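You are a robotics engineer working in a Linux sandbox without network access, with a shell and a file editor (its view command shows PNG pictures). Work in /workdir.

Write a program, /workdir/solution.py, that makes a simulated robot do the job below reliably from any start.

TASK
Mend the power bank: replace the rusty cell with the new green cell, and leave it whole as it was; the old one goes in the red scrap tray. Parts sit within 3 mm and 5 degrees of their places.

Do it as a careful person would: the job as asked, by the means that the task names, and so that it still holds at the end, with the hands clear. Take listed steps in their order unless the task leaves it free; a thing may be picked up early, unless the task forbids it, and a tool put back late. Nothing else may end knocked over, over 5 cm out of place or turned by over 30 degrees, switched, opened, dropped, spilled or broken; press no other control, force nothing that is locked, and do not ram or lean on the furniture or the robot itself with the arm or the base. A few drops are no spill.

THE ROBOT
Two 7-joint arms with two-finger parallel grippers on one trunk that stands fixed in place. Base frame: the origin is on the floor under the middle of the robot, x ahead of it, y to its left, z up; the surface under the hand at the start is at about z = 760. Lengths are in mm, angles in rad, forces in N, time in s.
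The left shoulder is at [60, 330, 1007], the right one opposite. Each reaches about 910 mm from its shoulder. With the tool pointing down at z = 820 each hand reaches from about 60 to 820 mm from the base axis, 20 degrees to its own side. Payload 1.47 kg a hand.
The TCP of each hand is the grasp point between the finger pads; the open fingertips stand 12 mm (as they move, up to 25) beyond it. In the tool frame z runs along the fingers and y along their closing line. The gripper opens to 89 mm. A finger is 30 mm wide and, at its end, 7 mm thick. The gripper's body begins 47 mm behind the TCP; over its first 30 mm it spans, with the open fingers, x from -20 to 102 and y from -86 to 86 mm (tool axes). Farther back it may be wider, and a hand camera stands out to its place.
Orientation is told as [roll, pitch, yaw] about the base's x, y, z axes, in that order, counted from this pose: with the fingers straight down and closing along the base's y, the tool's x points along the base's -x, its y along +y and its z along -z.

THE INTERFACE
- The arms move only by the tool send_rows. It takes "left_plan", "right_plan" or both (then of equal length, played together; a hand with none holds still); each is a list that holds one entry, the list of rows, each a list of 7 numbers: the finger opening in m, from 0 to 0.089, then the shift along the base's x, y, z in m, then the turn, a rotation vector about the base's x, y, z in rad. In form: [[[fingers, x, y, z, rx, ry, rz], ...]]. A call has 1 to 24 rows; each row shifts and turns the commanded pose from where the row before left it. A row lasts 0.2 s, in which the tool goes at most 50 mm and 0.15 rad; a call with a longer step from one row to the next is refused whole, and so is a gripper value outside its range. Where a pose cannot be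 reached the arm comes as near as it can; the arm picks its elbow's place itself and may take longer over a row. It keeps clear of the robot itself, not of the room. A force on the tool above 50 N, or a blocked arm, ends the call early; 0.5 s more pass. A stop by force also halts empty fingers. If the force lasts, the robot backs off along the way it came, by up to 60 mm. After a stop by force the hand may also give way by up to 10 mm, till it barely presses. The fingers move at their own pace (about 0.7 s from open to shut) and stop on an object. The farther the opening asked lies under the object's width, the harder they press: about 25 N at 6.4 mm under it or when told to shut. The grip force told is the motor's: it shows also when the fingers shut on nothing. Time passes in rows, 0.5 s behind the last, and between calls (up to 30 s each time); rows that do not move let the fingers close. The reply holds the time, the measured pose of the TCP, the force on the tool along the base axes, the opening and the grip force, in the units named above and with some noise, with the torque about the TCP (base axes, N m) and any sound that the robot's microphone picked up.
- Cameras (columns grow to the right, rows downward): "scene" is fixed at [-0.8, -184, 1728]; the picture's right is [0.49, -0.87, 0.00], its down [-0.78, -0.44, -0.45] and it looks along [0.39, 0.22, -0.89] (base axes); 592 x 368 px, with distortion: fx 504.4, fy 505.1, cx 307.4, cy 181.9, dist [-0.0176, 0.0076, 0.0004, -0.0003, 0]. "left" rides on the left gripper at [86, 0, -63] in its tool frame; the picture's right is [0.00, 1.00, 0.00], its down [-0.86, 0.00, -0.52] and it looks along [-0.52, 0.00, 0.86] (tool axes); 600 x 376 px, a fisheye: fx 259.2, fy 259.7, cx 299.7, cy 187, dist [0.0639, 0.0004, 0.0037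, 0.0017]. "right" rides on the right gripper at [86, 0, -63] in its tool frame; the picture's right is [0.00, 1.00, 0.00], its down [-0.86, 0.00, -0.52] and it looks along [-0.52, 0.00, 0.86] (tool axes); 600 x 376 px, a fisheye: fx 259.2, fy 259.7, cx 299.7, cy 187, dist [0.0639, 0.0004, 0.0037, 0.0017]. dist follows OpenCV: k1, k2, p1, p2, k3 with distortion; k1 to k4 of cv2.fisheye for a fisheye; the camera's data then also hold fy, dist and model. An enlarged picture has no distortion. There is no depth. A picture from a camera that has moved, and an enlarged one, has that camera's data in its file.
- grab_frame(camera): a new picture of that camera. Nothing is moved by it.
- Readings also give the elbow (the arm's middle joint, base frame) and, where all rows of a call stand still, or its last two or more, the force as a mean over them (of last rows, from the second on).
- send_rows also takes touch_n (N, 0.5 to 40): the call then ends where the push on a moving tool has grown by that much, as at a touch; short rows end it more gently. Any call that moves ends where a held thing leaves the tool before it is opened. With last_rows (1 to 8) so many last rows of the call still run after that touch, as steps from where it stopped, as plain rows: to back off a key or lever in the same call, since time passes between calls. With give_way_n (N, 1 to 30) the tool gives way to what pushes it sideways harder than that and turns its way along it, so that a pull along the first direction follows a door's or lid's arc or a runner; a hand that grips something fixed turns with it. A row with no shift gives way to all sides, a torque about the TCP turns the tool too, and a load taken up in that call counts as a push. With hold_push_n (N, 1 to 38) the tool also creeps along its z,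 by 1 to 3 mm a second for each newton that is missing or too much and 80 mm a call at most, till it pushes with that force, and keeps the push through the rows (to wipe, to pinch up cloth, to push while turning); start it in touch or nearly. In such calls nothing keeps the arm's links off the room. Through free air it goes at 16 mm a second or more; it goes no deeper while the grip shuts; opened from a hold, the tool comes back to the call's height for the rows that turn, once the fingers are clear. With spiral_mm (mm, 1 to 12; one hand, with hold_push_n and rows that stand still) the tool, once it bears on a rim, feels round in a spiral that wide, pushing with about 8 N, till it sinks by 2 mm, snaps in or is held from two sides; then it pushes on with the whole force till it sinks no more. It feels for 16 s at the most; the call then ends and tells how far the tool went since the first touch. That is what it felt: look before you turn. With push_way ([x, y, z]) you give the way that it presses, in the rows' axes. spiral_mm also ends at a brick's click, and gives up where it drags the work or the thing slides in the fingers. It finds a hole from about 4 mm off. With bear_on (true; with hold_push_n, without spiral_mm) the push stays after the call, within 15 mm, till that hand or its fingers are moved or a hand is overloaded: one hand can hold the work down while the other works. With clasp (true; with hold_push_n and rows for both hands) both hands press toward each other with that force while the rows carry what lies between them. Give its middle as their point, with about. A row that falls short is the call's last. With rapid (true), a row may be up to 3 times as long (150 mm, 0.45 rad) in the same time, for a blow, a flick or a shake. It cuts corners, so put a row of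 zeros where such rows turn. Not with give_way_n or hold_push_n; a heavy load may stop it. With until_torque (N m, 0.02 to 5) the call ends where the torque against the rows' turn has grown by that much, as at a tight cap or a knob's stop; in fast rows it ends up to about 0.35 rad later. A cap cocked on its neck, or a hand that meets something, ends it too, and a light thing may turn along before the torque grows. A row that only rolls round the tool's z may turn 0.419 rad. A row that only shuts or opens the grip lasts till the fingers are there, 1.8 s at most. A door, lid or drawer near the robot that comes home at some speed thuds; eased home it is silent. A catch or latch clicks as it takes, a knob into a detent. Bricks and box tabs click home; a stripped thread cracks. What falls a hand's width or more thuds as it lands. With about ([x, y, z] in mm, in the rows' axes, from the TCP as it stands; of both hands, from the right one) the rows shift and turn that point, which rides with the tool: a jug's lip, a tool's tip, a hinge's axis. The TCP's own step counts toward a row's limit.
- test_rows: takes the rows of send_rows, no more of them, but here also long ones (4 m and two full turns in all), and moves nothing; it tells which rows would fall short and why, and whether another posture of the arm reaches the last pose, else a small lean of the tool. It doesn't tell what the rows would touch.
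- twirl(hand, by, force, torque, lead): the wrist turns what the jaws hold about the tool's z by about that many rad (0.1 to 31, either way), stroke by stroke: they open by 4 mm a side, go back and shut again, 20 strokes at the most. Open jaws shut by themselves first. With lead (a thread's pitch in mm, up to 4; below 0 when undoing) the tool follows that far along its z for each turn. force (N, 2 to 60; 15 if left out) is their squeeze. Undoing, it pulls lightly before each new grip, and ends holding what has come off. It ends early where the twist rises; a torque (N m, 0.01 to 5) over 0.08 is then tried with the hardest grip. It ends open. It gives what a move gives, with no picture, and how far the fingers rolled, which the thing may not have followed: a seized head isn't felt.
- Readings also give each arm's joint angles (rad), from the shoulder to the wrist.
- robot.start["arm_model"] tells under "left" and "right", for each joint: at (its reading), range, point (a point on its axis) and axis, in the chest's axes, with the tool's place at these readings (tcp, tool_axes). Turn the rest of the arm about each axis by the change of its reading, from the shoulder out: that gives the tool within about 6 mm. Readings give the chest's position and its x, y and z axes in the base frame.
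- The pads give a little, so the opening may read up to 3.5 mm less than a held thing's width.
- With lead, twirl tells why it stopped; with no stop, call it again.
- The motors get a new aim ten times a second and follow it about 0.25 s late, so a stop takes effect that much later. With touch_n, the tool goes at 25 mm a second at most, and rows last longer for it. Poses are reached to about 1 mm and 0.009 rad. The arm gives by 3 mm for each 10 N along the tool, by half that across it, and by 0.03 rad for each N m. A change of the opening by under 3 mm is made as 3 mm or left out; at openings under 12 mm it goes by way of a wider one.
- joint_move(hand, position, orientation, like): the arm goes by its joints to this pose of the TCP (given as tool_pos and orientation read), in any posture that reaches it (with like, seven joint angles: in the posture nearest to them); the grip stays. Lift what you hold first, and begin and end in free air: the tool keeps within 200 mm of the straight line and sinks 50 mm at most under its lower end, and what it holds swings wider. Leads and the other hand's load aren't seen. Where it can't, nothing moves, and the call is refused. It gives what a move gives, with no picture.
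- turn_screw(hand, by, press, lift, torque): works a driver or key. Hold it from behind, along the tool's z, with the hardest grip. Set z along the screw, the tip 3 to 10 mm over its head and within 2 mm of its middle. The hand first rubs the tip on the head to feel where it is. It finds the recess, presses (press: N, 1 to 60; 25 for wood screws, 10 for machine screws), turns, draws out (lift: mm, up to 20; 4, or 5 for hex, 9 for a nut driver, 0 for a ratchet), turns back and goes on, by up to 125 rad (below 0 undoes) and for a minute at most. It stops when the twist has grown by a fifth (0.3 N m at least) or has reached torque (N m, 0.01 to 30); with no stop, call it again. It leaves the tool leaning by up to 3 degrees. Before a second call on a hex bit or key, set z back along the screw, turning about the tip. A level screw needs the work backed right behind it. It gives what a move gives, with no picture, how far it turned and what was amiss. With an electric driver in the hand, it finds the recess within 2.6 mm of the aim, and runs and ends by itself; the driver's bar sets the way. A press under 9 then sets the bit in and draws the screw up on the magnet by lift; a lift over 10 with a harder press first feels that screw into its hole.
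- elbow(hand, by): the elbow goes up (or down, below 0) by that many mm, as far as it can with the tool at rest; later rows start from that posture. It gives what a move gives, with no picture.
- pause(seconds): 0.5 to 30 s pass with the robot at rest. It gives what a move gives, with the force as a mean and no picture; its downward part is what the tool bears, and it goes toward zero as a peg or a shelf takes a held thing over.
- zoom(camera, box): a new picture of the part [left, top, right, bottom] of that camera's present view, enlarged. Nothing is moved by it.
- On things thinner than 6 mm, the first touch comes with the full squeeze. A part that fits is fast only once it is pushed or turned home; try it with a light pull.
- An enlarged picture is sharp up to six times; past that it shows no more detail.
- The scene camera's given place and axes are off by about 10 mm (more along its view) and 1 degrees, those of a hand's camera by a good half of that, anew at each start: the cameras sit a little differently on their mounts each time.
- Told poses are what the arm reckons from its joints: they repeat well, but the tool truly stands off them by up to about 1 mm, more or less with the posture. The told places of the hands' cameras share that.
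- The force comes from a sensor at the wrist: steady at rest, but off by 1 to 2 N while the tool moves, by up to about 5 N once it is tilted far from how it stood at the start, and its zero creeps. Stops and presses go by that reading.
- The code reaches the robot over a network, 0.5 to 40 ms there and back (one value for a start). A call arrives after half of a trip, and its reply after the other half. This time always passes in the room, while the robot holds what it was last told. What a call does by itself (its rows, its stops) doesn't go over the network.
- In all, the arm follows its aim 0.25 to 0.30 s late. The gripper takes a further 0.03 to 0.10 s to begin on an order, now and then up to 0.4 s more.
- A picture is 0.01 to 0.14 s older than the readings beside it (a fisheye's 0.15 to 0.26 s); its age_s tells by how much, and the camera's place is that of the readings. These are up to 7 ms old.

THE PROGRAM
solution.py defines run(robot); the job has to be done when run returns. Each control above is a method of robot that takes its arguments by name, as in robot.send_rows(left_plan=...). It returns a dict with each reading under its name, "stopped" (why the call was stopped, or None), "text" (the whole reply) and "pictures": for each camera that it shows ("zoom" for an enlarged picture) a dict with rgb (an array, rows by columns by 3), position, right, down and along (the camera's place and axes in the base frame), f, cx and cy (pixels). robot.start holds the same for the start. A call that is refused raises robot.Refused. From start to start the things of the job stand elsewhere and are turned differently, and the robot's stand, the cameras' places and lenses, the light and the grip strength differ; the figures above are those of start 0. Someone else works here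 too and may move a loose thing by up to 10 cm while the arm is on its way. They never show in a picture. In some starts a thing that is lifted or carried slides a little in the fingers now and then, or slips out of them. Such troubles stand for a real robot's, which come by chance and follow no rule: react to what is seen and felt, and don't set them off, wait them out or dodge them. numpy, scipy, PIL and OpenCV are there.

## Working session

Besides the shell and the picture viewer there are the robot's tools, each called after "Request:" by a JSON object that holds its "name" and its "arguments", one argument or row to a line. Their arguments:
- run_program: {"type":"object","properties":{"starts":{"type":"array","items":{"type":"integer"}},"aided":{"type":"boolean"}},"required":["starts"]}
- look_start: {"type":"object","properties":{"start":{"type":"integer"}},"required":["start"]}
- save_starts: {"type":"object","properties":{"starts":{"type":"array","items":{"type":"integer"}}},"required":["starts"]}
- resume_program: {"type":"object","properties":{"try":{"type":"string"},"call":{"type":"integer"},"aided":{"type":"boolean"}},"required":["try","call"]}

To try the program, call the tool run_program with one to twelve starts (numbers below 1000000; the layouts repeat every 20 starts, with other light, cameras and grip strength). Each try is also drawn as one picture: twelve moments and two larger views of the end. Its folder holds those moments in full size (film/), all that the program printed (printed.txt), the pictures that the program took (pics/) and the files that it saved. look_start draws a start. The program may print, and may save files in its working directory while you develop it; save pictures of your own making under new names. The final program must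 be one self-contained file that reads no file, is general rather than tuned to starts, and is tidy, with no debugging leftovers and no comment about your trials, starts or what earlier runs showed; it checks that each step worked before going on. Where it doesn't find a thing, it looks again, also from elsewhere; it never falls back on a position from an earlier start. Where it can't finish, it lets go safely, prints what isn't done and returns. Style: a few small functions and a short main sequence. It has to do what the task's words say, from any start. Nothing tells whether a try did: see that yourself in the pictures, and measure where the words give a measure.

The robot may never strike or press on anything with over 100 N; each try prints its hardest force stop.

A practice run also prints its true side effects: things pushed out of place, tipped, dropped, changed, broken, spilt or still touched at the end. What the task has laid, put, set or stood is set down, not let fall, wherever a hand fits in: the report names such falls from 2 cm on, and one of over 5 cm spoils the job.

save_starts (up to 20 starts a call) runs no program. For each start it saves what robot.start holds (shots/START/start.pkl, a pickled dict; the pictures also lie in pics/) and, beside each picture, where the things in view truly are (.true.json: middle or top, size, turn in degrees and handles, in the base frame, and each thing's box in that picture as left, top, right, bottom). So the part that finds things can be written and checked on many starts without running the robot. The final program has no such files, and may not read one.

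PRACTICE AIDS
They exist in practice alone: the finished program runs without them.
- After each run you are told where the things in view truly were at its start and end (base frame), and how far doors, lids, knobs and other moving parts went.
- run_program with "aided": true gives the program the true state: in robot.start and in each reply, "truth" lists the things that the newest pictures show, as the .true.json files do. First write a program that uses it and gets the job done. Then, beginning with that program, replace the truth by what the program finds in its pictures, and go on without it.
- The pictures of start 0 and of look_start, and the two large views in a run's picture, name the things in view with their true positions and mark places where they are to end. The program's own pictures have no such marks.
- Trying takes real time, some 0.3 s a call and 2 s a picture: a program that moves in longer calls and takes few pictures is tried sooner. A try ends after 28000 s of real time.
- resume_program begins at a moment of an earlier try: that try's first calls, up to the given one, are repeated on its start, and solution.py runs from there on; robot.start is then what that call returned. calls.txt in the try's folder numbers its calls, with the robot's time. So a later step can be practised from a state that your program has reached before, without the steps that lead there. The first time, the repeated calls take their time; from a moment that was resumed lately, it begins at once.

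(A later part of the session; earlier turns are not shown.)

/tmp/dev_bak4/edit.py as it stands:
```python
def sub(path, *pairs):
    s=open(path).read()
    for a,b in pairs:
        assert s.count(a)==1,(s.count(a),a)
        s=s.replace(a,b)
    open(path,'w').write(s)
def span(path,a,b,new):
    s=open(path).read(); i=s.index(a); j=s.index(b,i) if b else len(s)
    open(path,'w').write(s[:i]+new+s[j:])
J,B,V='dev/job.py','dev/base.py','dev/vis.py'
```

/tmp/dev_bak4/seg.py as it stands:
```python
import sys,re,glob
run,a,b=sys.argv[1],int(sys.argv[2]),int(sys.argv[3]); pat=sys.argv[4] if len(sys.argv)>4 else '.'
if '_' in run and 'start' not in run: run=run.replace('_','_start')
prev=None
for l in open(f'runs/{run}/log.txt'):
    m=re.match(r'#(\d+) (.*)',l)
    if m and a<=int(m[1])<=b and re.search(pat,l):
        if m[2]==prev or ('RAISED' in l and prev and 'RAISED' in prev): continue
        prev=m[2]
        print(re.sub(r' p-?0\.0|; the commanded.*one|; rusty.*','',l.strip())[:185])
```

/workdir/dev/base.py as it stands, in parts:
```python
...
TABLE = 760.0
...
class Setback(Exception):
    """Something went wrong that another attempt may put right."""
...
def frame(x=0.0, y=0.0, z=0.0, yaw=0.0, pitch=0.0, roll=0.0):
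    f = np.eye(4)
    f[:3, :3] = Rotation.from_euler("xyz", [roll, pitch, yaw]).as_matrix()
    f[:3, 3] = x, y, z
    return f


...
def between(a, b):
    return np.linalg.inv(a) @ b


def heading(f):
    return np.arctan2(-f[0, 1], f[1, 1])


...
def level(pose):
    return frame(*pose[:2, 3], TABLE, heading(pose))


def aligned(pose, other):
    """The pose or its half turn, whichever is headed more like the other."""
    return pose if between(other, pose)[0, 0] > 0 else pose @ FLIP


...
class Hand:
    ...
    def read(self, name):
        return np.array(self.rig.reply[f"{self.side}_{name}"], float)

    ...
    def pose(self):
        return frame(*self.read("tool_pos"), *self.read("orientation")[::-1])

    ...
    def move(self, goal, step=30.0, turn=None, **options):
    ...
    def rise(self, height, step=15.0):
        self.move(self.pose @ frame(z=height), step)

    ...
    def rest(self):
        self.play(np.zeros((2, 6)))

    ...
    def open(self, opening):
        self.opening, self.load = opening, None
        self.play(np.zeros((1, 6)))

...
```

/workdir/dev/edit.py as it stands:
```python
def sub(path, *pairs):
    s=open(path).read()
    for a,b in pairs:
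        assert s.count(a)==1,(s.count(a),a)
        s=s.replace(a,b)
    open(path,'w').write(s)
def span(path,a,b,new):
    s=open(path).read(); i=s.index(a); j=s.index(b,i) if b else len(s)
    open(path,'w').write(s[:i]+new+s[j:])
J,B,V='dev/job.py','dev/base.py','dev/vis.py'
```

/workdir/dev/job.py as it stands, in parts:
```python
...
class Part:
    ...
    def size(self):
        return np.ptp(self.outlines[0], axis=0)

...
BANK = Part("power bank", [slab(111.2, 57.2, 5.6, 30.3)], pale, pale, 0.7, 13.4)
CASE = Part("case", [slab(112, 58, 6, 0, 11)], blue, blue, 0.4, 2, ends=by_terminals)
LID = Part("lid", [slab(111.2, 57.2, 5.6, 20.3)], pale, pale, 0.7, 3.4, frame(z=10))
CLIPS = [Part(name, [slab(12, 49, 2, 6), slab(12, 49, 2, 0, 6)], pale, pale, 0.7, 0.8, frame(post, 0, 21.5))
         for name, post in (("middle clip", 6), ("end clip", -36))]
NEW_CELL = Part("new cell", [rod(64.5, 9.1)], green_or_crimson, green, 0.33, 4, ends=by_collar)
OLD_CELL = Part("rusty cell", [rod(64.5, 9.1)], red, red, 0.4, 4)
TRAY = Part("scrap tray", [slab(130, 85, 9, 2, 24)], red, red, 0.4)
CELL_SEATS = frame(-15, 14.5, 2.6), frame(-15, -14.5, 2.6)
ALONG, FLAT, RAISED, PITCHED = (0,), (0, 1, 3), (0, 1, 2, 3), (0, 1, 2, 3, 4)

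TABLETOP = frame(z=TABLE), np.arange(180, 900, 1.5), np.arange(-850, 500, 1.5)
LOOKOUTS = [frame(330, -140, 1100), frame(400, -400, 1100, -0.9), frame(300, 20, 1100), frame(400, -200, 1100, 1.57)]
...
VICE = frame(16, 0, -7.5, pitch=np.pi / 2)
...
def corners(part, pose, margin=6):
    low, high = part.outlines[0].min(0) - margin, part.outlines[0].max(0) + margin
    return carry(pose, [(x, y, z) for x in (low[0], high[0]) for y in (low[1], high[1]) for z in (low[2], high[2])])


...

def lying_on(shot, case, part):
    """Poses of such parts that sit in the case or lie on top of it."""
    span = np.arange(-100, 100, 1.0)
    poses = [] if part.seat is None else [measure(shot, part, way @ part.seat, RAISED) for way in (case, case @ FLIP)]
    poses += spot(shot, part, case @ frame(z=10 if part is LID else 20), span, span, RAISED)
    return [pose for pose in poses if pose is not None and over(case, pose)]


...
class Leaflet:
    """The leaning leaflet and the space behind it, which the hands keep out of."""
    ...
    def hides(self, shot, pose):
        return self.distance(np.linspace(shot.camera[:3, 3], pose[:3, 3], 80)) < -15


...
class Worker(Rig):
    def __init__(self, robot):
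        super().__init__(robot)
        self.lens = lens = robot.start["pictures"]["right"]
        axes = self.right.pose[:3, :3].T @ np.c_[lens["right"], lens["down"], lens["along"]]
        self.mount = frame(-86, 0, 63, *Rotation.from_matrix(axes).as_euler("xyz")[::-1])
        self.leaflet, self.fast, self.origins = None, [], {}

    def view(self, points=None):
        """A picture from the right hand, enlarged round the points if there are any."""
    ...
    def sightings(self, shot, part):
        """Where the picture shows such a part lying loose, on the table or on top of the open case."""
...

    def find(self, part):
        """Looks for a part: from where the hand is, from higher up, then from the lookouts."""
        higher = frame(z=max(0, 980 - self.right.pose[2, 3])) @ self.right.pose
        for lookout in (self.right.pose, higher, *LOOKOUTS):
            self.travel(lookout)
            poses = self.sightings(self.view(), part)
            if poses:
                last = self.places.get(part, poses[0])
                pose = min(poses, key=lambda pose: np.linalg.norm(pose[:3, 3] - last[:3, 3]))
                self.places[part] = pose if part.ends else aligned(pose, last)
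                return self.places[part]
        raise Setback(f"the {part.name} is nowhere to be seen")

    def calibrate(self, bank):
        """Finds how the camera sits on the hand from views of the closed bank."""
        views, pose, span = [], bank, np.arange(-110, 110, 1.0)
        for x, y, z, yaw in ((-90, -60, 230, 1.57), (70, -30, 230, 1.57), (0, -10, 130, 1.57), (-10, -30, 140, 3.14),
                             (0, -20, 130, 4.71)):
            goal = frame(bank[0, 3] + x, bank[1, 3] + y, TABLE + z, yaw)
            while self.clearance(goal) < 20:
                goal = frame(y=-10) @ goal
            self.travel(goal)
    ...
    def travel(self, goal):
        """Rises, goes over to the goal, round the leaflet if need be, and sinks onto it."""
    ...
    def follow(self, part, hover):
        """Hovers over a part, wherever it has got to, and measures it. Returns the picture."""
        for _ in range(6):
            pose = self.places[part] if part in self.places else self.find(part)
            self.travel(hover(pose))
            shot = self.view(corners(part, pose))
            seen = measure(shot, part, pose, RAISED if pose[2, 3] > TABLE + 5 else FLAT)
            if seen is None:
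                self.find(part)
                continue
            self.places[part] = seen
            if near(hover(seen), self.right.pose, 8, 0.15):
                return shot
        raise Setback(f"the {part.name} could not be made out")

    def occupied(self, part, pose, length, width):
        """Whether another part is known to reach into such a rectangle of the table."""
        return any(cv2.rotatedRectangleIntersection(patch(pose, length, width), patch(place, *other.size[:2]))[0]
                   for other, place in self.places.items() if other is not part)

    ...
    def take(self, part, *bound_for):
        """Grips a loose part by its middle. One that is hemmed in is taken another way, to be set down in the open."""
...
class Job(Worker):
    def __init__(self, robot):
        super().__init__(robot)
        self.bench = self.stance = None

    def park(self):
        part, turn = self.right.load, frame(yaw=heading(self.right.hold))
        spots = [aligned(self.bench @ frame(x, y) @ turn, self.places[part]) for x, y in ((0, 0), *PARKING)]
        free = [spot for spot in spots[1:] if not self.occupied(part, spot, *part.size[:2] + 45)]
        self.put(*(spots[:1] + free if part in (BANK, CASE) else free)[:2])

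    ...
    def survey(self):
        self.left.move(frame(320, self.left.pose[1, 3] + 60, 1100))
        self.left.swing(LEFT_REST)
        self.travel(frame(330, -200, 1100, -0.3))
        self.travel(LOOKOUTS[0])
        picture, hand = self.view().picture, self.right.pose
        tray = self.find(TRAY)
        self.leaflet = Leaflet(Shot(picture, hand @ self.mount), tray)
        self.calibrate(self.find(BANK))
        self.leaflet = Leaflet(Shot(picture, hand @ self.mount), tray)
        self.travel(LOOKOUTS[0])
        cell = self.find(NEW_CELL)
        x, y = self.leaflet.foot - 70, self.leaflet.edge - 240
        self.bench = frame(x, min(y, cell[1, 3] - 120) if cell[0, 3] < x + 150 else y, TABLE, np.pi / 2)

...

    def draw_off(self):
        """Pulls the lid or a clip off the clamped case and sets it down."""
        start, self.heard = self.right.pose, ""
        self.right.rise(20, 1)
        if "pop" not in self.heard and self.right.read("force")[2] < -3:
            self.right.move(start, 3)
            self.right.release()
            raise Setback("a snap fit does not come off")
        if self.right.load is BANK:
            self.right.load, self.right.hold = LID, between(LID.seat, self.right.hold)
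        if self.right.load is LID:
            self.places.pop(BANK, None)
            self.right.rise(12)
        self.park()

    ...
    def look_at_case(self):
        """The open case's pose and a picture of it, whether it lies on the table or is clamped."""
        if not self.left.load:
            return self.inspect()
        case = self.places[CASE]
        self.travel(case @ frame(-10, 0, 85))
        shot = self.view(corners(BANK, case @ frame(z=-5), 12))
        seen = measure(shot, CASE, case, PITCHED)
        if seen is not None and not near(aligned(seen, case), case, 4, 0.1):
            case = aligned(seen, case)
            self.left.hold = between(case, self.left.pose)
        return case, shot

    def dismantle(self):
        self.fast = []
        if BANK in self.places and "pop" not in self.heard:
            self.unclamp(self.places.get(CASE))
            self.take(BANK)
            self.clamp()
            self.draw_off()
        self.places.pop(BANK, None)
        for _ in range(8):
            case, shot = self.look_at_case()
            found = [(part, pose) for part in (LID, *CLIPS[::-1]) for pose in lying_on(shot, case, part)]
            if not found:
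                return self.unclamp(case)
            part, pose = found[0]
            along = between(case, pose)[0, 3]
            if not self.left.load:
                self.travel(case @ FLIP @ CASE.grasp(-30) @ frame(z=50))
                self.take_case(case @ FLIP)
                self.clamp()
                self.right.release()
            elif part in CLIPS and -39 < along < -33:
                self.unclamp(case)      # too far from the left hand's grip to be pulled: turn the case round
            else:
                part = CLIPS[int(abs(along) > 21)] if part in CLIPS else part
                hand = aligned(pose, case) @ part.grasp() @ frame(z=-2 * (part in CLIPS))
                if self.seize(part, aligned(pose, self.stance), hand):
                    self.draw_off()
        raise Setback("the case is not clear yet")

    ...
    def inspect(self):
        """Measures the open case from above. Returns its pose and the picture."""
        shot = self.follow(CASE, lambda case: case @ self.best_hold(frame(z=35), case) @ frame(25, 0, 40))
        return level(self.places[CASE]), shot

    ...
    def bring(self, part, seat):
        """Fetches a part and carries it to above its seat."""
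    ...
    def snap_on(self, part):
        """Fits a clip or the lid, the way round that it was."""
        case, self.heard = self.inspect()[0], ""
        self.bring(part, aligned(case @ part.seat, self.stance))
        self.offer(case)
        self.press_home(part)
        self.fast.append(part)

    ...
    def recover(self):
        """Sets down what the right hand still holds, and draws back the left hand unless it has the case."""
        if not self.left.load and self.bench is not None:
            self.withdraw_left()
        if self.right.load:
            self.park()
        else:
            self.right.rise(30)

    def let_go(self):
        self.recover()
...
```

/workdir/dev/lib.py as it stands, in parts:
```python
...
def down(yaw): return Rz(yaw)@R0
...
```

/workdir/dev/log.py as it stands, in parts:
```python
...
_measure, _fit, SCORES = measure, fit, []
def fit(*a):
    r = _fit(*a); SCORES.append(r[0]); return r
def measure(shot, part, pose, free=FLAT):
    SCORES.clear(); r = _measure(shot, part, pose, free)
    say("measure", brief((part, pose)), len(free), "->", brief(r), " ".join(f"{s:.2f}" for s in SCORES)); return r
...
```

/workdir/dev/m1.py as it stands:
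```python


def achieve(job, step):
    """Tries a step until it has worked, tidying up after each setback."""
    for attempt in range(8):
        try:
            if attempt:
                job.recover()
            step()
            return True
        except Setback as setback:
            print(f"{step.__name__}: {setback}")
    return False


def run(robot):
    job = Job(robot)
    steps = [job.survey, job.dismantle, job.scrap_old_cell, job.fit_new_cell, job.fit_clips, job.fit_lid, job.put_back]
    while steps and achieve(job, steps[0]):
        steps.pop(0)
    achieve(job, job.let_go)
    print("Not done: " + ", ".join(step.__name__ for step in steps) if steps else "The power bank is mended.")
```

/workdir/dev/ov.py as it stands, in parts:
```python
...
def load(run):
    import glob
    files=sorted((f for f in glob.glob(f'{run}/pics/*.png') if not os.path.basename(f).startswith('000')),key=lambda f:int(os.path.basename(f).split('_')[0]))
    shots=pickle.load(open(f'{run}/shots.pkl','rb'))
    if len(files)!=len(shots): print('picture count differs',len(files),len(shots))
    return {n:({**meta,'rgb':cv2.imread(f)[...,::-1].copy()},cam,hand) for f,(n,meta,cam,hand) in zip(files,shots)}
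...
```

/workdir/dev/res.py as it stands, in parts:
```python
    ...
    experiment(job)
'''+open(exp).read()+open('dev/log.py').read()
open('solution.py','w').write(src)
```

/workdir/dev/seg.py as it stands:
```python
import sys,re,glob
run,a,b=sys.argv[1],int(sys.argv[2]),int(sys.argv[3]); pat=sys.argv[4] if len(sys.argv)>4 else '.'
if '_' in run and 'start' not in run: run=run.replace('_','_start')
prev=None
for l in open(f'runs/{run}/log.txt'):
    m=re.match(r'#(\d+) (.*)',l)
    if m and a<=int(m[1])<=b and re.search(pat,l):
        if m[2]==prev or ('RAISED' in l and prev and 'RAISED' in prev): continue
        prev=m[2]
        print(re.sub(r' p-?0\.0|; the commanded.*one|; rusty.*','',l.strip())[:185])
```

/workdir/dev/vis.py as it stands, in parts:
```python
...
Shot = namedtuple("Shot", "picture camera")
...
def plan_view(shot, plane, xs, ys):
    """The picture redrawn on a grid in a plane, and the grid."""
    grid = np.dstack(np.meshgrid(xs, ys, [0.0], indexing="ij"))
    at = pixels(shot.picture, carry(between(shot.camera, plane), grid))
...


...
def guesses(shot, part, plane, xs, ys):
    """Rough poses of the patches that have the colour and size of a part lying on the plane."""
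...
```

View /workdir/pics/m.png

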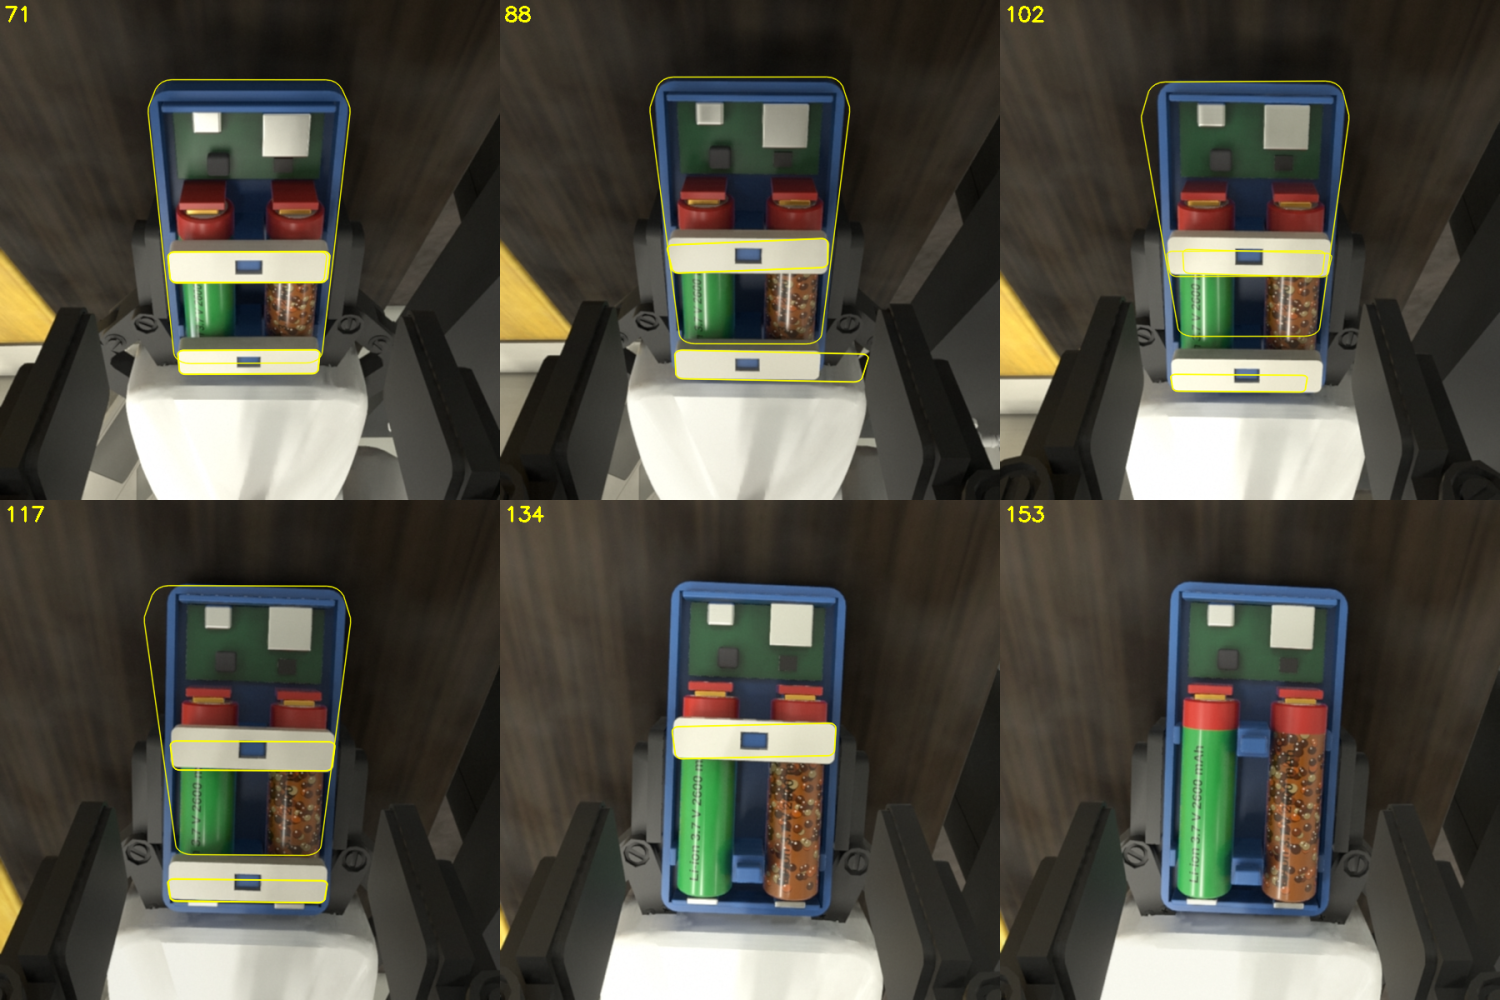

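```bash
cd /workdir && grep -nE "lid slipped|could not be made" runs/033_start22/log.txt | head -4 | cut -c1-200; n=$(grep -E "lid slipped" runs/033_start22/log.txt | head -1 | sed 's/#\([0-9]*\).*/\1/'); python3 dev/seg.py 033_22 $((n-8)) $((n+30)) "truth|reply|measure \[lid|travel|find" | sed -E 's/; green[^;]*//g; s/; rusty[^;]*//; s/; clip[^;]*//g' | cut -c1-200 | head -50; python3 - <<E
import pickle
print([s[0] for s in pickle.load(open('runs/033_start22/shots.pkl','rb')) if $n<s[0]<$n+40])
E
```

```text
310:#355 travel [(537.3 -382.8 825.4 y89.3 p-0.0)] RAISED the lid slipped out of the fingers
311:#355 bring [lid (447.3 -382.7 770.0 y89.3 p-0.0)] RAISED the lid slipped out of the fingers
312:#355 snap_on [lid] RAISED the lid slipped out of the fingers
414:#413 take [lid (447.1 -382.7 770.0 y89.3 p-0.0)] RAISED the lid could not be made out
#355 reply 435.3 ['stopped in row 8 (right hand): the held thing left the tool'] [509.3, -428.9, 825.3]
#355 travel [(537.3 -382.8 825.4 y89.3)] RAISED the lid slipped out of the fingers
#358 travel [(447.6 -357.7 835.0 y89.3)] -> None clear 281 j7 1.527 elbow 1301.9
#360 truth case [446 -383 773] -90/0; lid [491 -475 777] -85/11
#362 travel [(509.1 -458.8 826.9 y89.6)] -> None clear 382 j7 1.234 elbow 1283.0
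#364 truth case [446 -383 773] -90/0; lid [491 -475 777] -85/11
#364 measure [lid (509.3 -428.8 760.0 y89.6)] 3 -> None 0.00 0.00
#364 travel [(509.3 -458.9 826.8 y89.8 p0.3)] -> None clear 381 j7 1.234 elbow 1283.1
#366 truth case [446 -383 773] -90/0; lid [491 -475 777] -85/11
#366 measure [lid (447.1 -382.7 770.0 y-90.7)] 4 -> None 0.00 0.24
#366 measure [lid (447.1 -382.7 770.0 y89.3)] 4 -> None 0.00 0.24
#367 travel [(509.3 -458.9 980.0 y89.8 p0.3)] -> None clear 381 j7 1.306 elbow 1301.1
#369 truth case [446 -383 773] -90/0; lid [491 -475 777] -85/11
#369 measure [lid (492.1 -472.5 760.0 y95.7)] 3 -> (492.2 -474.7 760.0 y97.2) 0.87 0.91
#369 measure [lid (304.5 103.2 760.0 y90.0)] 3 -> None 0.00 0.46
#369 measure [lid (621.0 -25.0 760.0 y180.0)] 3 -> None 0.36 0.32
#369 measure [lid (447.1 -382.7 770.0 y-90.7)] 4 -> None 0.00 0.00
#369 measure [lid (447.1 -382.7 770.0 y89.3)] 4 -> None 0.00 0.00
#369 find [lid] -> (492.2 -474.7 760.0 y97.2)
#371 travel [(492.2 -474.7 826.9 y97.2)] -> None clear 396 j7 1.058 elbow 1287.0
#373 truth case [446 -383 773] -90/0; lid [491 -475 777] -85/11
#373 measure [lid (492.2 -474.7 760.0 y97.2)] 3 -> None 0.26 0.41
#373 travel [(491.3 -475.2 827.5 y97.3 p-0.1)] -> None clear 396 j7 1.058 elbow 1287.0
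#375 truth case [446 -383 773] -90/0; lid [491 -475 777] -85/11
#375 measure [lid (206.2 -386.5 760.0 y90.0)] 3 -> None 0.00 0.29
#375 measure [lid (201.0 -386.5 760.0 y90.0)] 3 -> None 0.20 0.28
#375 measure [lid (207.8 -388.0 760.0 y90.0)] 3 -> None 0.00 0.24
#375 measure [lid (447.1 -382.7 770.0 y-90.7)] 4 -> None 0.00 0.33
#375 measure [lid (447.1 -382.7 770.0 y89.3)] 4 -> None 0.00 0.34
#376 travel [(491.3 -475.2 980.0 y97.3 p-0.1)] -> None clear 396 j7 1.136 elbow 1302.1
#378 truth case [446 -383 773] -90/0; lid [491 -475 777] -85/11
#378 measure [lid (492.2 -472.5 760.0 y95.5)] 3 -> (492.6 -474.8 760.0 y95.4) 0.89 0.90
#378 measure [lid (304.4 90.9 760.0 y88.9)] 3 -> None 0.00 0.25
#378 measure [lid (868.5 173.8 760.0 y90.0)] 3 -> None 0.29 0.32
#378 measure [lid (447.1 -382.7 770.0 y-90.7)] 4 -> None 0.00 0.00
#378 measure [lid (447.1 -382.7 770.0 y89.3)] 4 -> None 0.00 0.00
#378 find [lid] -> (492.6 -474.8 760.0 y95.4)
#380 travel [(492.6 -474.8 826.9 y95.4)] -> None clear 396 j7 1.089 elbow 1285.9
#382 truth case [446 -383 773] -90/0; lid [491 -475 777] -85/11
#382 measure [lid (492.6 -474.8 760.0 y95.4)] 3 -> None 0.51 0.39
#382 travel [(491.6 -474.5 826.8 y95.5 p-0.1)] -> None clear 396 j7 1.091 elbow 1287.0
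#384 truth case [446 -383 773] -90/0; lid [491 -475 777] -85/11
#384 measure [lid (206.2 -385.0 760.0 y90.0)] 3 -> None 0.00 0.31
#384 measure [lid (201.0 -385.0 760.0 y90.0)] 3 -> None 0.00 0.31
#384 measure [lid (447.1 -382.7 770.0 y-90.7)] 4 -> None 0.00 0.35
#384 measure [lid (447.1 -382.7 770.0 y89.3)] 4 -> None 0.00 0.34
#385 travel [(491.6 -474.5 980.0 y95.5 p-0.1)] -> None clear 396 j7 1.168 elbow 1302.1
[360, 364, 366, 369, 373, 375, 378, 382, 384, 387, 390, 392]
```

```bash
cd /workdir && python3 dev/ov.py runs/033_start22 366 369 373
```

```text
(no output)
```

View /workdir/pics/m.png

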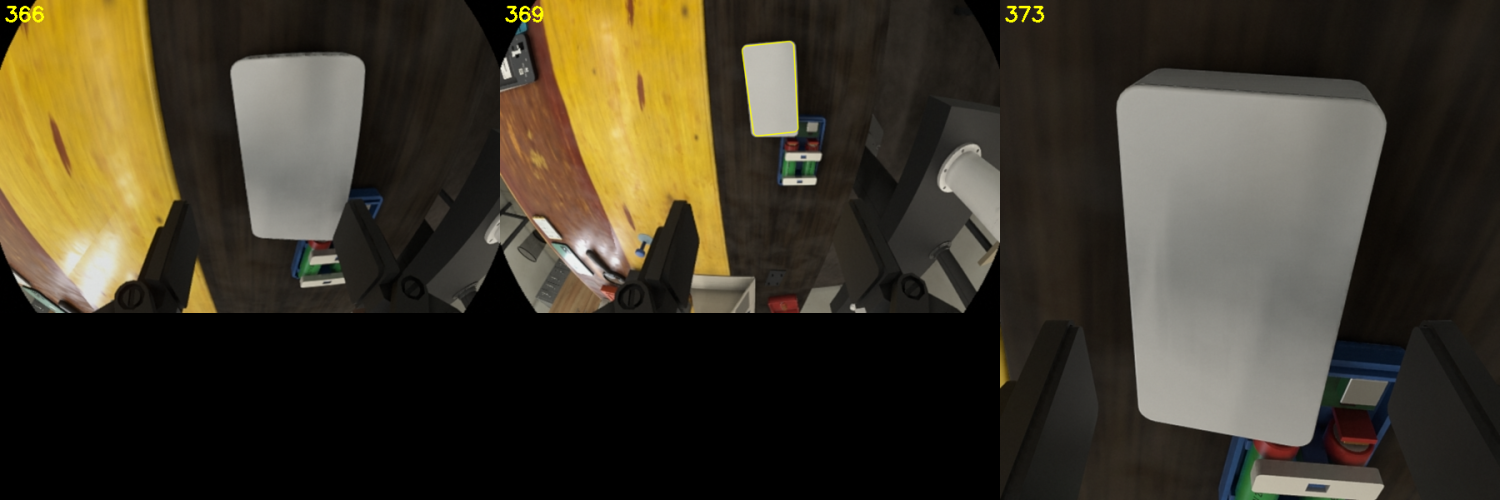

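```bash
cd /workdir && cat > dev/x6.py <<'E'
SLANT = 0
def experiment(job):
    r = job.right; r.opening = 0; start = r.pose
    for k in range(1, 16):
        r.move(start @ frame(k * np.tan(SLANT), 0, k), 2); r.rest()
        f = start[:3, :3].T @ r.read("force"); d = between(start, r.pose)[:3, 3]
        print(k, f.round(1), d.round(1), job.left.read("moment").round(2).tolist(), job.heard)
        if job.heard: break
    job.view()
    print([(t["centre"], t["tilt"]) for t in job.reply["truth"] if "case" in t["name"]])
E
python3 dev/res.py 033_29 79 dev/x6.py
```

```text
(no output)
```

Request:
{"name": "resume_program", "arguments": {
  "try": "033_start29",
  "call": 79,
  "aided": true
}}

```text
start 29: the program ran to its end; ended at 154 s after 32 calls; force stops 0; side effects: bank case is still touched; bank clip is still touched; picture: runs/034_start29/film.png
truly, at the start (base frame, mm): power bank case middle [327.0, -242.0, 773.0], turned -88.0 degrees; green cell middle [518.0, -328.0, 769.0], turned 44.0 degrees; power bank lid middle [327.0, -242.0, 780.0], turned -88.0 degrees; red scrap tray top [324.0, 89.0, 764.0], turned -87.0 degrees; leaflet middle [495.0, 111.0, 893.0], turned -88.0 degrees; cell rest middle [339.0, -74.0, 766.0], turned -114.0 degrees; red scrap tray middle [324.0, 89.0, 772.0], turned -87.0 degrees; warming plate middle [685.0, 0.0, 794.0], turned 90.0 degrees; suction cup middle [650.0, -260.0, 781.0], turned 90.0 degrees; warming plate cord middle [672.0, 205.0, 767.0]
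truly, at the end (base frame, mm): power bank case middle [335.0, -349.0, 821.0], turned -90.0 degrees; green cell middle [518.0, -328.0, 769.0], turned 44.0 degrees; green cell middle [349.0, -337.0, 828.0], turned -90.0 degrees; cell clip middle [335.0, -326.0, 851.0], turned -90.0 degrees; cell clip middle [335.0, -360.0, 828.0], turned -90.0 degrees; power bank lid middle [334.0, -502.0, 770.0], turned -90.0 degrees; rusty cell middle [320.0, -337.0, 828.0], turned -90.0 degrees; red scrap tray top [324.0, 89.0, 764.0], turned -87.0 degrees; cell rest middle [339.0, -74.0, 766.0], turned -114.0 degrees; suction cup middle [650.0, -260.0, 781.0], turned 90.0 degrees; red scrap tray middle [324.0, 89.0, 772.0], turned -87.0 degrees
1 [-0.7 -0.6 -0.5] [0. 0. 0.] [-0.03, -0.01, -0.02] 
2 [-0.4 -1.8 -4.9] [-0.3  0.5  1.4] [0.07, -0.04, 0.0] 
3 [-0.8 -1.5 -6.5] [0.2 0.3 2.8] [0.07, -0.03, -0.01] 
4 [-0.1 -1.2 -7. ] [0.1 0.  3.2] [0.08, 0.04, -0.01] 
5 [-0.  -1.5 -8.2] [0.3 0.2 4.4] [0.1, 0.04, 0.01] 
6 [ 0.5 -1.6 -9.6] [0.1 0.6 5.8] [0.09, -0.03, 0.0] 
7 [-0.2 -1.3 -9.5] [-0.  -0.1  6.7] [0.06, -0.02, 0.0] 
8 [-3.6 -0.8 -8.4] [-0.8 -1.1  9.6] [-0.07, -0.02, 0.06] 
9 [-5.  -1.8 -7.6] [-0.7 -0.5  9.1] [-0.13, -0.05, 0.05] 
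10 [-5.9 -2.4 -8.2] [-0.4  0.2  9.9] [-0.12, -0.01, -0.04] 
11 [-6.8 -2.3 -8.9] [-0.1  0.1 10.6] [-0.14, -0.01, -0.03] 
12 [ -7.4  -2.3 -10. ] [ 0.5 -0.1 11.5] [-0.18, -0.04, 0.02] 
13 [ -7.4  -2.9 -10.6] [-0.3  0.6 12.4] [-0.18, -0.05, -0.01] 
14 [ -7.6  -1.3 -11.3] [-0.3 -0.7 14.2] [-0.15, -0.02, -0.01] 
15 [ -8.5  -2.3 -11.3] [-0.1 -0.1 15. ] [-0.18, -0.07, 0.0] 
[([335.0, -349.0, 821.0], 34)]
```

```bash
cd /workdir && sed -i 's/^SLANT = .*/SLANT = 0.52/' dev/x6.py && python3 dev/res.py 033_29 79 dev/x6.py
```

```text
(no output)
```

Request:
{"name": "resume_program", "arguments": {
  "try": "033_start29",
  "call": 79,
  "aided": true
}}

```text
start 29: the program ran to its end; ended at 146 s after 20 calls; force stops 0; side effects: bank case is still touched; bank clip is still touched; picture: runs/035_start29/film.png
truly, at the start (base frame, mm): power bank case middle [327.0, -242.0, 773.0], turned -88.0 degrees; green cell middle [518.0, -328.0, 769.0], turned 44.0 degrees; power bank lid middle [327.0, -242.0, 780.0], turned -88.0 degrees; red scrap tray top [324.0, 89.0, 764.0], turned -87.0 degrees; leaflet middle [495.0, 111.0, 893.0], turned -88.0 degrees; cell rest middle [339.0, -74.0, 766.0], turned -114.0 degrees; red scrap tray middle [324.0, 89.0, 772.0], turned -87.0 degrees; warming plate middle [685.0, 0.0, 794.0], turned 90.0 degrees; suction cup middle [650.0, -260.0, 781.0], turned 90.0 degrees; warming plate cord middle [672.0, 205.0, 767.0]
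truly, at the end (base frame, mm): power bank case middle [335.0, -347.0, 813.0], turned -90.0 degrees; green cell middle [518.0, -328.0, 769.0], turned 44.0 degrees; green cell middle [349.0, -334.0, 818.0], turned -90.0 degrees; cell clip middle [335.0, -318.0, 852.0], turned -90.0 degrees; cell clip middle [335.0, -357.0, 821.0], turned -90.0 degrees; power bank lid middle [334.0, -502.0, 770.0], turned -90.0 degrees; rusty cell middle [320.0, -333.0, 818.0], turned -90.0 degrees; red scrap tray top [324.0, 89.0, 764.0], turned -87.0 degrees; cell rest middle [339.0, -74.0, 766.0], turned -114.0 degrees; suction cup middle [650.0, -260.0, 781.0], turned 90.0 degrees; red scrap tray middle [324.0, 89.0, 772.0], turned -87.0 degrees
1 [-0.7 -0.6 -0.5] [0. 0. 0.] [-0.03, -0.01, -0.02] 
2 [-2.5 -1.1 -4.2] [0.7 0.  1.7] [-0.01, 0.0, -0.04] 
3 [-5.7 -1.5 -5.6] [1.9 0.1 2.9] [-0.03, -0.04, 0.01] 
4 [-5.4 -1.3 -6.4] [1.9 0.  3.5] [-0.02, -0.03, 0.01] 
5 [-7.7 -2.  -7.1] [2.6 0.4 4.2] [-0.05, 0.01, 0.03] 
6 [-8.1 -2.  -8.9] [ 3.1 -0.2  5.8] [-0.03, -0.02, 0.07] 
7 [-10.   -2.9  -9.6] [3.9 0.6 6.8] [-0.08, -0.04, -0.01] 
8 [-10.1  -2.5 -10.7] [3.8 0.  8. ] [-0.09, -0.01, -0.02] 
9 [-0.7 -0.4 -0.9] [ 7.2 -0.2 12. ] [-0.05, -0.02, -0.01] heard: pop
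[([335.0, -347.0, 813.0], 25)]
```

```bash
cd /workdir && cat > /tmp/t.py <<'E'
exec(open('dev/ov.py').read().split("if __name__")[0])
def br(v): return f"({v[0,3]:.1f} {v[1,3]:.1f} {v[2,3]:.1f} y{np.degrees(heading(v)):.1f} p{np.degrees(np.arcsin(-v[2,0])):.1f} r{np.degrees(np.arcsin(v[2,1])):.1f})"
def m(s,part,pose,free,leans):
    return max((fit(s,o,part.colour,pose@frame(pitch=l),free,r) for o in part.outlines for l in leans for r in ((3,2,1.5),(10,5,2.5,1.5))),key=lambda r:r[0])
S=load('runs/033_start29')
for n,z in ((71,800.8),(88,800.8),(102,800.8),(117,790),(134,790),(153,790)):
    s=Shot(*S[n][:2]); a=frame(335.4,-341.2,z,np.radians(89.7),np.radians(-25.4))
    for leans in ((0,),(0,.2,-.2)):
        sc,p=m(s,CASE,a,PITCHED,leans); print(n,leans,round(sc,2),br(p@frame(z=13)))
S=load('runs/033_start22')
for n in (369,373,378,382):
    s=Shot(*S[n][:2]); a=frame(492.2,-474.7,760,np.radians(97))
    for leans in ((0,),(0,.2,-.2)):
        sc,p=m(s,LID,a,range(6),leans); print(n,leans,round(sc,2),br(p@frame(z=10)))
E
python3 /tmp/t.py
```

```text
71 (0,) 0.86 (335.6 -347.0 813.0 y89.8 p-24.3 r-0.1)
71 (0, 0.2, -0.2) 0.86 (335.6 -347.0 813.0 y89.8 p-24.3 r-0.1)
88 (0,) 0.57 (335.3 -345.9 809.9 y90.0 p-21.0 r-0.1)
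88 (0, 0.2, -0.2) 0.93 (335.6 -349.0 813.6 y89.7 p-35.5 r-0.0)
102 (0,) 0.57 (335.4 -347.5 813.2 y89.7 p-23.8 r0.0)
102 (0, 0.2, -0.2) 0.87 (335.4 -349.6 813.9 y89.7 p-36.4 r0.0)
117 (0,) 1.0 (335.6 -346.0 802.7 y89.6 p-31.7 r-0.0)
117 (0, 0.2, -0.2) 1.0 (335.6 -346.0 802.7 y89.6 p-31.7 r-0.0)
134 (0,) 0.97 (335.8 -345.4 803.1 y89.2 p-27.6 r0.2)
134 (0, 0.2, -0.2) 1.0 (335.8 -345.5 801.6 y89.5 p-30.4 r0.2)
153 (0,) 1.0 (335.6 -345.5 802.9 y89.6 p-25.9 r0.1)
153 (0, 0.2, -0.2) 1.0 (335.6 -345.5 802.9 y89.6 p-25.9 r0.1)
369 (0,) 1.0 (492.1 -475.2 776.4 y96.4 p-0.7 r5.6)
369 (0, 0.2, -0.2) 1.0 (492.1 -475.2 776.4 y96.4 p-0.7 r5.6)
373 (0,) 0.79 (491.6 -476.1 778.6 y97.1 p0.8 r13.8)
373 (0, 0.2, -0.2) 0.96 (491.2 -475.1 777.0 y96.8 p-1.2 r9.7)
378 (0,) 1.0 (491.6 -475.1 775.0 y96.0 p-1.7 r9.3)
378 (0, 0.2, -0.2) 1.0 (491.6 -475.1 775.0 y96.0 p-1.7 r9.3)
382 (0,) 0.71 (491.6 -475.7 777.9 y96.9 p0.1 r14.7)
382 (0, 0.2, -0.2) 0.94 (491.4 -474.9 776.8 y96.8 p-1.3 r9.8)
```

```bash
cd /workdir && cat > /tmp/e.py <<'E'
exec(open('dev/edit.py').read())
sub(J,('ALONG, FLAT, RAISED, PITCHED = (0,), (0, 1, 3), (0, 1, 2, 3), (0, 1, 2, 3, 4)',
       'ALONG, FLAT, RAISED, PITCHED, ANYHOW = (0,), (0, 1, 3), range(4), range(5), range(6)     # a fit\'s freedoms'))
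span(J,'def measure(shot','def lying_on(','''def measure(shot, part, pose, free=FLAT, loose=False):
    """The part's exact pose if the picture shows it within some millimetres of the given one, else None.

    A loose part is taken to rest askew on something where that fits the picture clearly better.
    """
    choices = (free, ANYHOW) if loose and part in (BANK, LID, NEW_CELL, OLD_CELL) else (free,)
    fits = [(*fit(shot, outline, part.colour, pose @ frame(pitch=lean), free, reaches), len(free))
            for free in choices for lean in ((0, 0.2, -0.2) if 4 in free else (0,))
            for outline in part.outlines for reaches in ((3, 2, 1.5), (10, 5, 2.5, 1.5))]
    score, pose, _ = max(fits, key=lambda result: result[0] - 0.07 * result[2])
    xs, ys, zs = part.outlines[0].T
    inside = plan_view(shot, pose @ frame(z=zs.mean()), *[np.linspace(-0.8, 0.8, 9) * v.max() for v in (xs, ys)])[0]
    if score < part.least_score or pose[2, 3] < TABLE - 15 or (part is not CASE and np.median(part.tint(inside)) < 0.12):
        return None
    return part.ends(shot, pose) if part.ends else pose


def spot(shot, part, plane, xs, ys, free=FLAT):
    poses = [measure(shot, part, guess, free, loose=True) for guess in guesses(shot, part, plane, xs, ys)]
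    return [pose for pose in poses if pose is not None]


''')
sub(J,('RAISED if pose[2, 3] > TABLE + 5 else FLAT)','RAISED if pose[2, 3] > TABLE + 5 else FLAT, loose=True)'),
 ('self.calibrate(self.find(BANK))','self.calibrate(level(self.find(BANK)))'),
 ('''    def draw_off(self):
        """Pulls the lid or a clip off the clamped case and sets it down."""
        start, self.heard = self.right.pose, ""
        self.right.rise(20, 1)
''','''    def draw_off(self, slant=0.0):
        """Pulls the lid or a clip off the clamped case and sets it down."""
        start, self.heard = self.right.pose, ""
        self.right.move(start @ frame(slant, 0, 20), 1)
'''),
 ('''                    self.draw_off()
        raise''','''                    self.draw_off(0.35 * (along - VICE[0, 3]) * (part in CLIPS))    # straight away from the left grip
        raise'''),
 ('self.travel(case @ frame(-10, 0, 85))','self.travel(case @ frame(25, 0, 115))'),
 ('''        case, self.heard = self.inspect()[0], ""
        self.bring(part, aligned''','''        if self.occupied(part, self.places[part], *part.size[:2]):
            self.take(part)
            self.park()
        case, self.heard = self.inspect()[0], ""
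        self.bring(part, aligned'''),
 ('''        else:
            self.right.rise(30)
''','''            return
        if self.right.read("grip_force") > 5:
            self.right.open(self.right.read("opening") + 6)
        self.right.rise(30)
'''))
sub('dev/log.py',('''def measure(shot, part, pose, free=FLAT):
    SCORES.clear(); r = _measure(shot, part, pose, free)''','''def measure(shot, part, pose, free=FLAT, loose=False):
    SCORES.clear(); r = _measure(shot, part, pose, free, loose)'''))
E
python3 /tmp/e.py; cat > dev/tfalse.py <<'E'
"""false and missed sightings on the wide pictures of earlier runs"""
exec(open('dev/ov.py').read().split("if __name__")[0])
import glob,time
from multiprocessing import Pool
KEY={'lid':LID,'green':NEW_CELL,'rusty':OLD_CELL,'clip':CLIPS[0]}
def one(d):
    S=load(d); out=[]; T={}; L=open(d+'/log.txt').read()
    for m in re.finditer(r'#(\d+) truth (.*)',L): T[int(m[1])]=[(k,np.array(v.split(),float)) for k,v in re.findall(r'(\w+) \[([-\d ]+)\]',m[2])]
    lf=Leaflet.__new__(Leaflet); lf.foot,lf.edge=map(float,re.search(r'survey \[\] -> None \[([-\d.]+) ([-\d.]+)',L).groups())
    wide=[n for n,(p,c,h) in S.items() if p.get('model')=='fisheye' and n>30]
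    for n in wide[:8]:
        s=Shot(*S[n][:2])
        for key,part in KEY.items():
            t0=time.process_time()
            for pose in spot(s,part,*TABLETOP):
                if lf.hides(s,pose): continue
                dist=min([np.linalg.norm(v[:2]-pose[:2,3]) for k,v in T.get(n,[]) if k==key]+[999])
                out.append((d[5:],n,key,dist,pose[:3,3].round(0).tolist(),round(np.degrees(np.arccos(min(1,pose[2,2])))),time.process_time()-t0))
    return out
if __name__=='__main__':
    R=sum(Pool(6).map(one,sorted(glob.glob('runs/03[23]_*')+glob.glob('runs/02[45]_*'))),[])
    for key in KEY:
        r=[x for x in R if x[2]==key]; print(key,'true',sum(x[3]<25 for x in r),'of them tilted',sum(x[3]<25 and x[5]>0 for x in r),'false',sum(x[3]>=25 for x in r),'time',max(x[6] for x in r))
        for x in [x for x in r if x[3]>=25][:8]+[x for x in r if x[3]<25 and x[5]>0][:8]: print('   ',x[:2],round(x[3]),x[4:6])
E
nproc; time OMP_NUM_THREADS=1 python3 dev/tfalse.py
```

```text
2
lid true 47 of them tilted 1 false 3 time 6.1547059829999995
    ('032_start10', 512) 404 ([583.0, 16.0, 768.0], 4)
    ('033_start29', 178) 439 ([507.0, -99.0, 778.0], 12)
    ('033_start29', 189) 502 ([776.0, -738.0, 760.0], 15)
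    ('025_start1', 464) 1 ([390.0, -182.0, 772.0], 1)
green true 42 of them tilted 7 false 7 time 14.561600736000003
    ('024_start1', 229) 63 ([382.0, -107.0, 750.0], 22)
    ('032_start10', 35) 50 ([449.0, -53.0, 827.0], 39)
    ('033_start22', 375) 27 ([460.0, -343.0, 760.0], 0)
    ('033_start22', 384) 27 ([460.0, -342.0, 760.0], 0)
    ('033_start29', 175) 30 ([356.0, -240.0, 798.0], 27)
    ('033_start29', 183) 410 ([205.0, -592.0, 860.0], 20)
    ('033_start29', 201) 26 ([355.0, -242.0, 800.0], 21)
    ('024_start2', 35) 19 ([555.0, -254.0, 776.0], 27)
    ('025_start1', 269) 16 ([398.0, -153.0, 763.0], 15)
    ('025_start1', 269) 11 ([362.0, -162.0, 758.0], 4)
    ('032_start15', 36) 5 ([502.0, -142.0, 746.0], 22)
    ('032_start8', 235) 19 ([456.0, -310.0, 758.0], 33)
    ('033_start29', 178) 6 ([524.0, -327.0, 747.0], 22)
    ('033_start30', 221) 10 ([424.0, -178.0, 766.0], 18)
rusty true 1 of them tilted 1 false 55 time 19.035630009000016
    ('024_start0', 36) 999 ([477.0, 15.0, 905.0], 37)
    ('024_start0', 146) 74 ([308.0, 193.0, 822.0], 83)
    ('024_start1', 35) 999 ([387.0, 308.0, 760.0], 0)
    ('024_start1', 150) 52 ([410.0, 270.0, 760.0], 0)
    ('024_start19', 35) 999 ([315.0, -195.0, 1119.0], 56)
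    ('024_start19', 35) 999 ([862.0, -372.0, 760.0], 0)
    ('024_start19', 35) 999 ([449.0, 295.0, 760.0], 0)
    ('024_start3', 36) 999 ([540.0, -403.0, 909.0], 27)
    ('033_start29', 175) 5 ([318.0, -274.0, 783.0], 32)
clip true 33 of them tilted 0 false 30 time 3.875610238
    ('025_start1', 269) 162 ([328.0, -442.0, 760.0], 0)
    ('025_start1', 331) 314 ([708.0, -156.0, 760.0], 0)
    ('025_start1', 331) 292 ([676.0, -155.0, 760.0], 0)
    ('025_start1', 464) 999 ([551.0, -74.0, 760.0], 0)
    ('025_start6', 36) 999 ([855.0, -648.0, 760.0], 0)
    ('025_start6', 36) 999 ([858.0, -650.0, 760.0], 0)
    ('025_start6', 36) 999 ([837.0, -819.0, 760.0], 0)
    ('025_start6', 217) 236 ([658.0, -142.0, 760.0], 0)
real	7m24.272s
user	13m18.768s
sys	0m4.159s
```

```bash
cd /workdir && cat > /tmp/e.py <<'E'
exec(open('dev/edit.py').read())
span(J,'def measure(shot','def lying_on(','''def best_fit(shot, part, pose, free):
    return max((fit(shot, outline, part.colour, pose @ frame(pitch=lean), free, reaches)
                for outline in part.outlines for lean in ((0, 0.2, -0.2) if 4 in free else (0,))
                for reaches in ((3, 2, 1.5), (10, 5, 2.5, 1.5))), key=lambda result: result[0])


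def measure(shot, part, guess, free=FLAT, loose=False):
    """The part's exact pose if the picture shows it near the guess, else None. A loose part may rest askew."""
    score, pose = best_fit(shot, part, guess, free)
    if loose and score < 0.75:
        askew = best_fit(shot, part, guess, ANYHOW)
        if askew[0] > 0.85 and askew[1][2, 3] > TABLE - 4:
            score, pose = askew
    xs, ys, zs = part.outlines[0].T
    inside = plan_view(shot, pose @ frame(z=zs.mean()), *[np.linspace(-0.8, 0.8, 9) * v.max() for v in (xs, ys)])[0]
    if score < part.least_score or (part is not CASE and np.median(part.tint(inside)) < 0.12):
        return None
    return part.ends(shot, pose) if part.ends else pose


def spot(shot, part, plane, xs, ys, free=FLAT):
    poses = [measure(shot, part, guess, free, part in (BANK, LID)) for guess in guesses(shot, part, plane, xs, ys)]
    return [pose for pose in poses if pose is not None]


''')
span(J,'    def find(self, part):','    def calibrate(','''    def close_up(self, part, pose):
        """An enlarged picture of the place, and the part's pose in it or None."""
        shot = self.view(corners(part, pose))
        free = RAISED if pose[2, 3] > TABLE + 5 or self.bench is None else FLAT
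        return shot, measure(shot, part, pose, free, loose=part not in (CASE, TRAY))

    def find(self, part):
        """Looks for a part: from where the hand is, from higher up, then from the lookouts."""
        higher = frame(z=max(0, 980 - self.right.pose[2, 3])) @ self.right.pose
        last = self.places.get(part, self.right.pose)
        for lookout in (self.right.pose, higher, *LOOKOUTS):
            self.travel(lookout)
            for pose in sorted(self.sightings(self.view(), part), key=lambda p: np.linalg.norm((p - last)[:2, 3])):
                if self.close_up(part, pose)[1] is not None:
                    self.places[part] = pose if part.ends else aligned(pose, last)
                    return self.places[part]
        raise Setback(f"the {part.name} is nowhere to be seen")

''')
sub(J,('''            shot = self.view(corners(part, pose))
            seen = measure(shot, part, pose, RAISED if pose[2, 3] > TABLE + 5 else FLAT, loose=True)
''','''            shot, seen = self.close_up(part, pose)
'''),('self.leaflet, self.fast, self.origins = None, [], {}','self.leaflet, self.bench, self.fast, self.origins = None, None, [], {}'),
('        self.bench = self.stance = None\n','        self.stance = None\n'))
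E
python3 /tmp/e.py; sed -i 's/def measure(shot, part, pose, free=FLAT, loose=False)/def measure(shot, part, pose, free=FLAT, loose=False)/' dev/log.py; dev/mk.sh dev/base.py dev/vis.py dev/job.py dev/m1.py dev/log.py; python3 -c "import ast;ast.parse(open('solution.py').read())"
```

```text
(no output)
```

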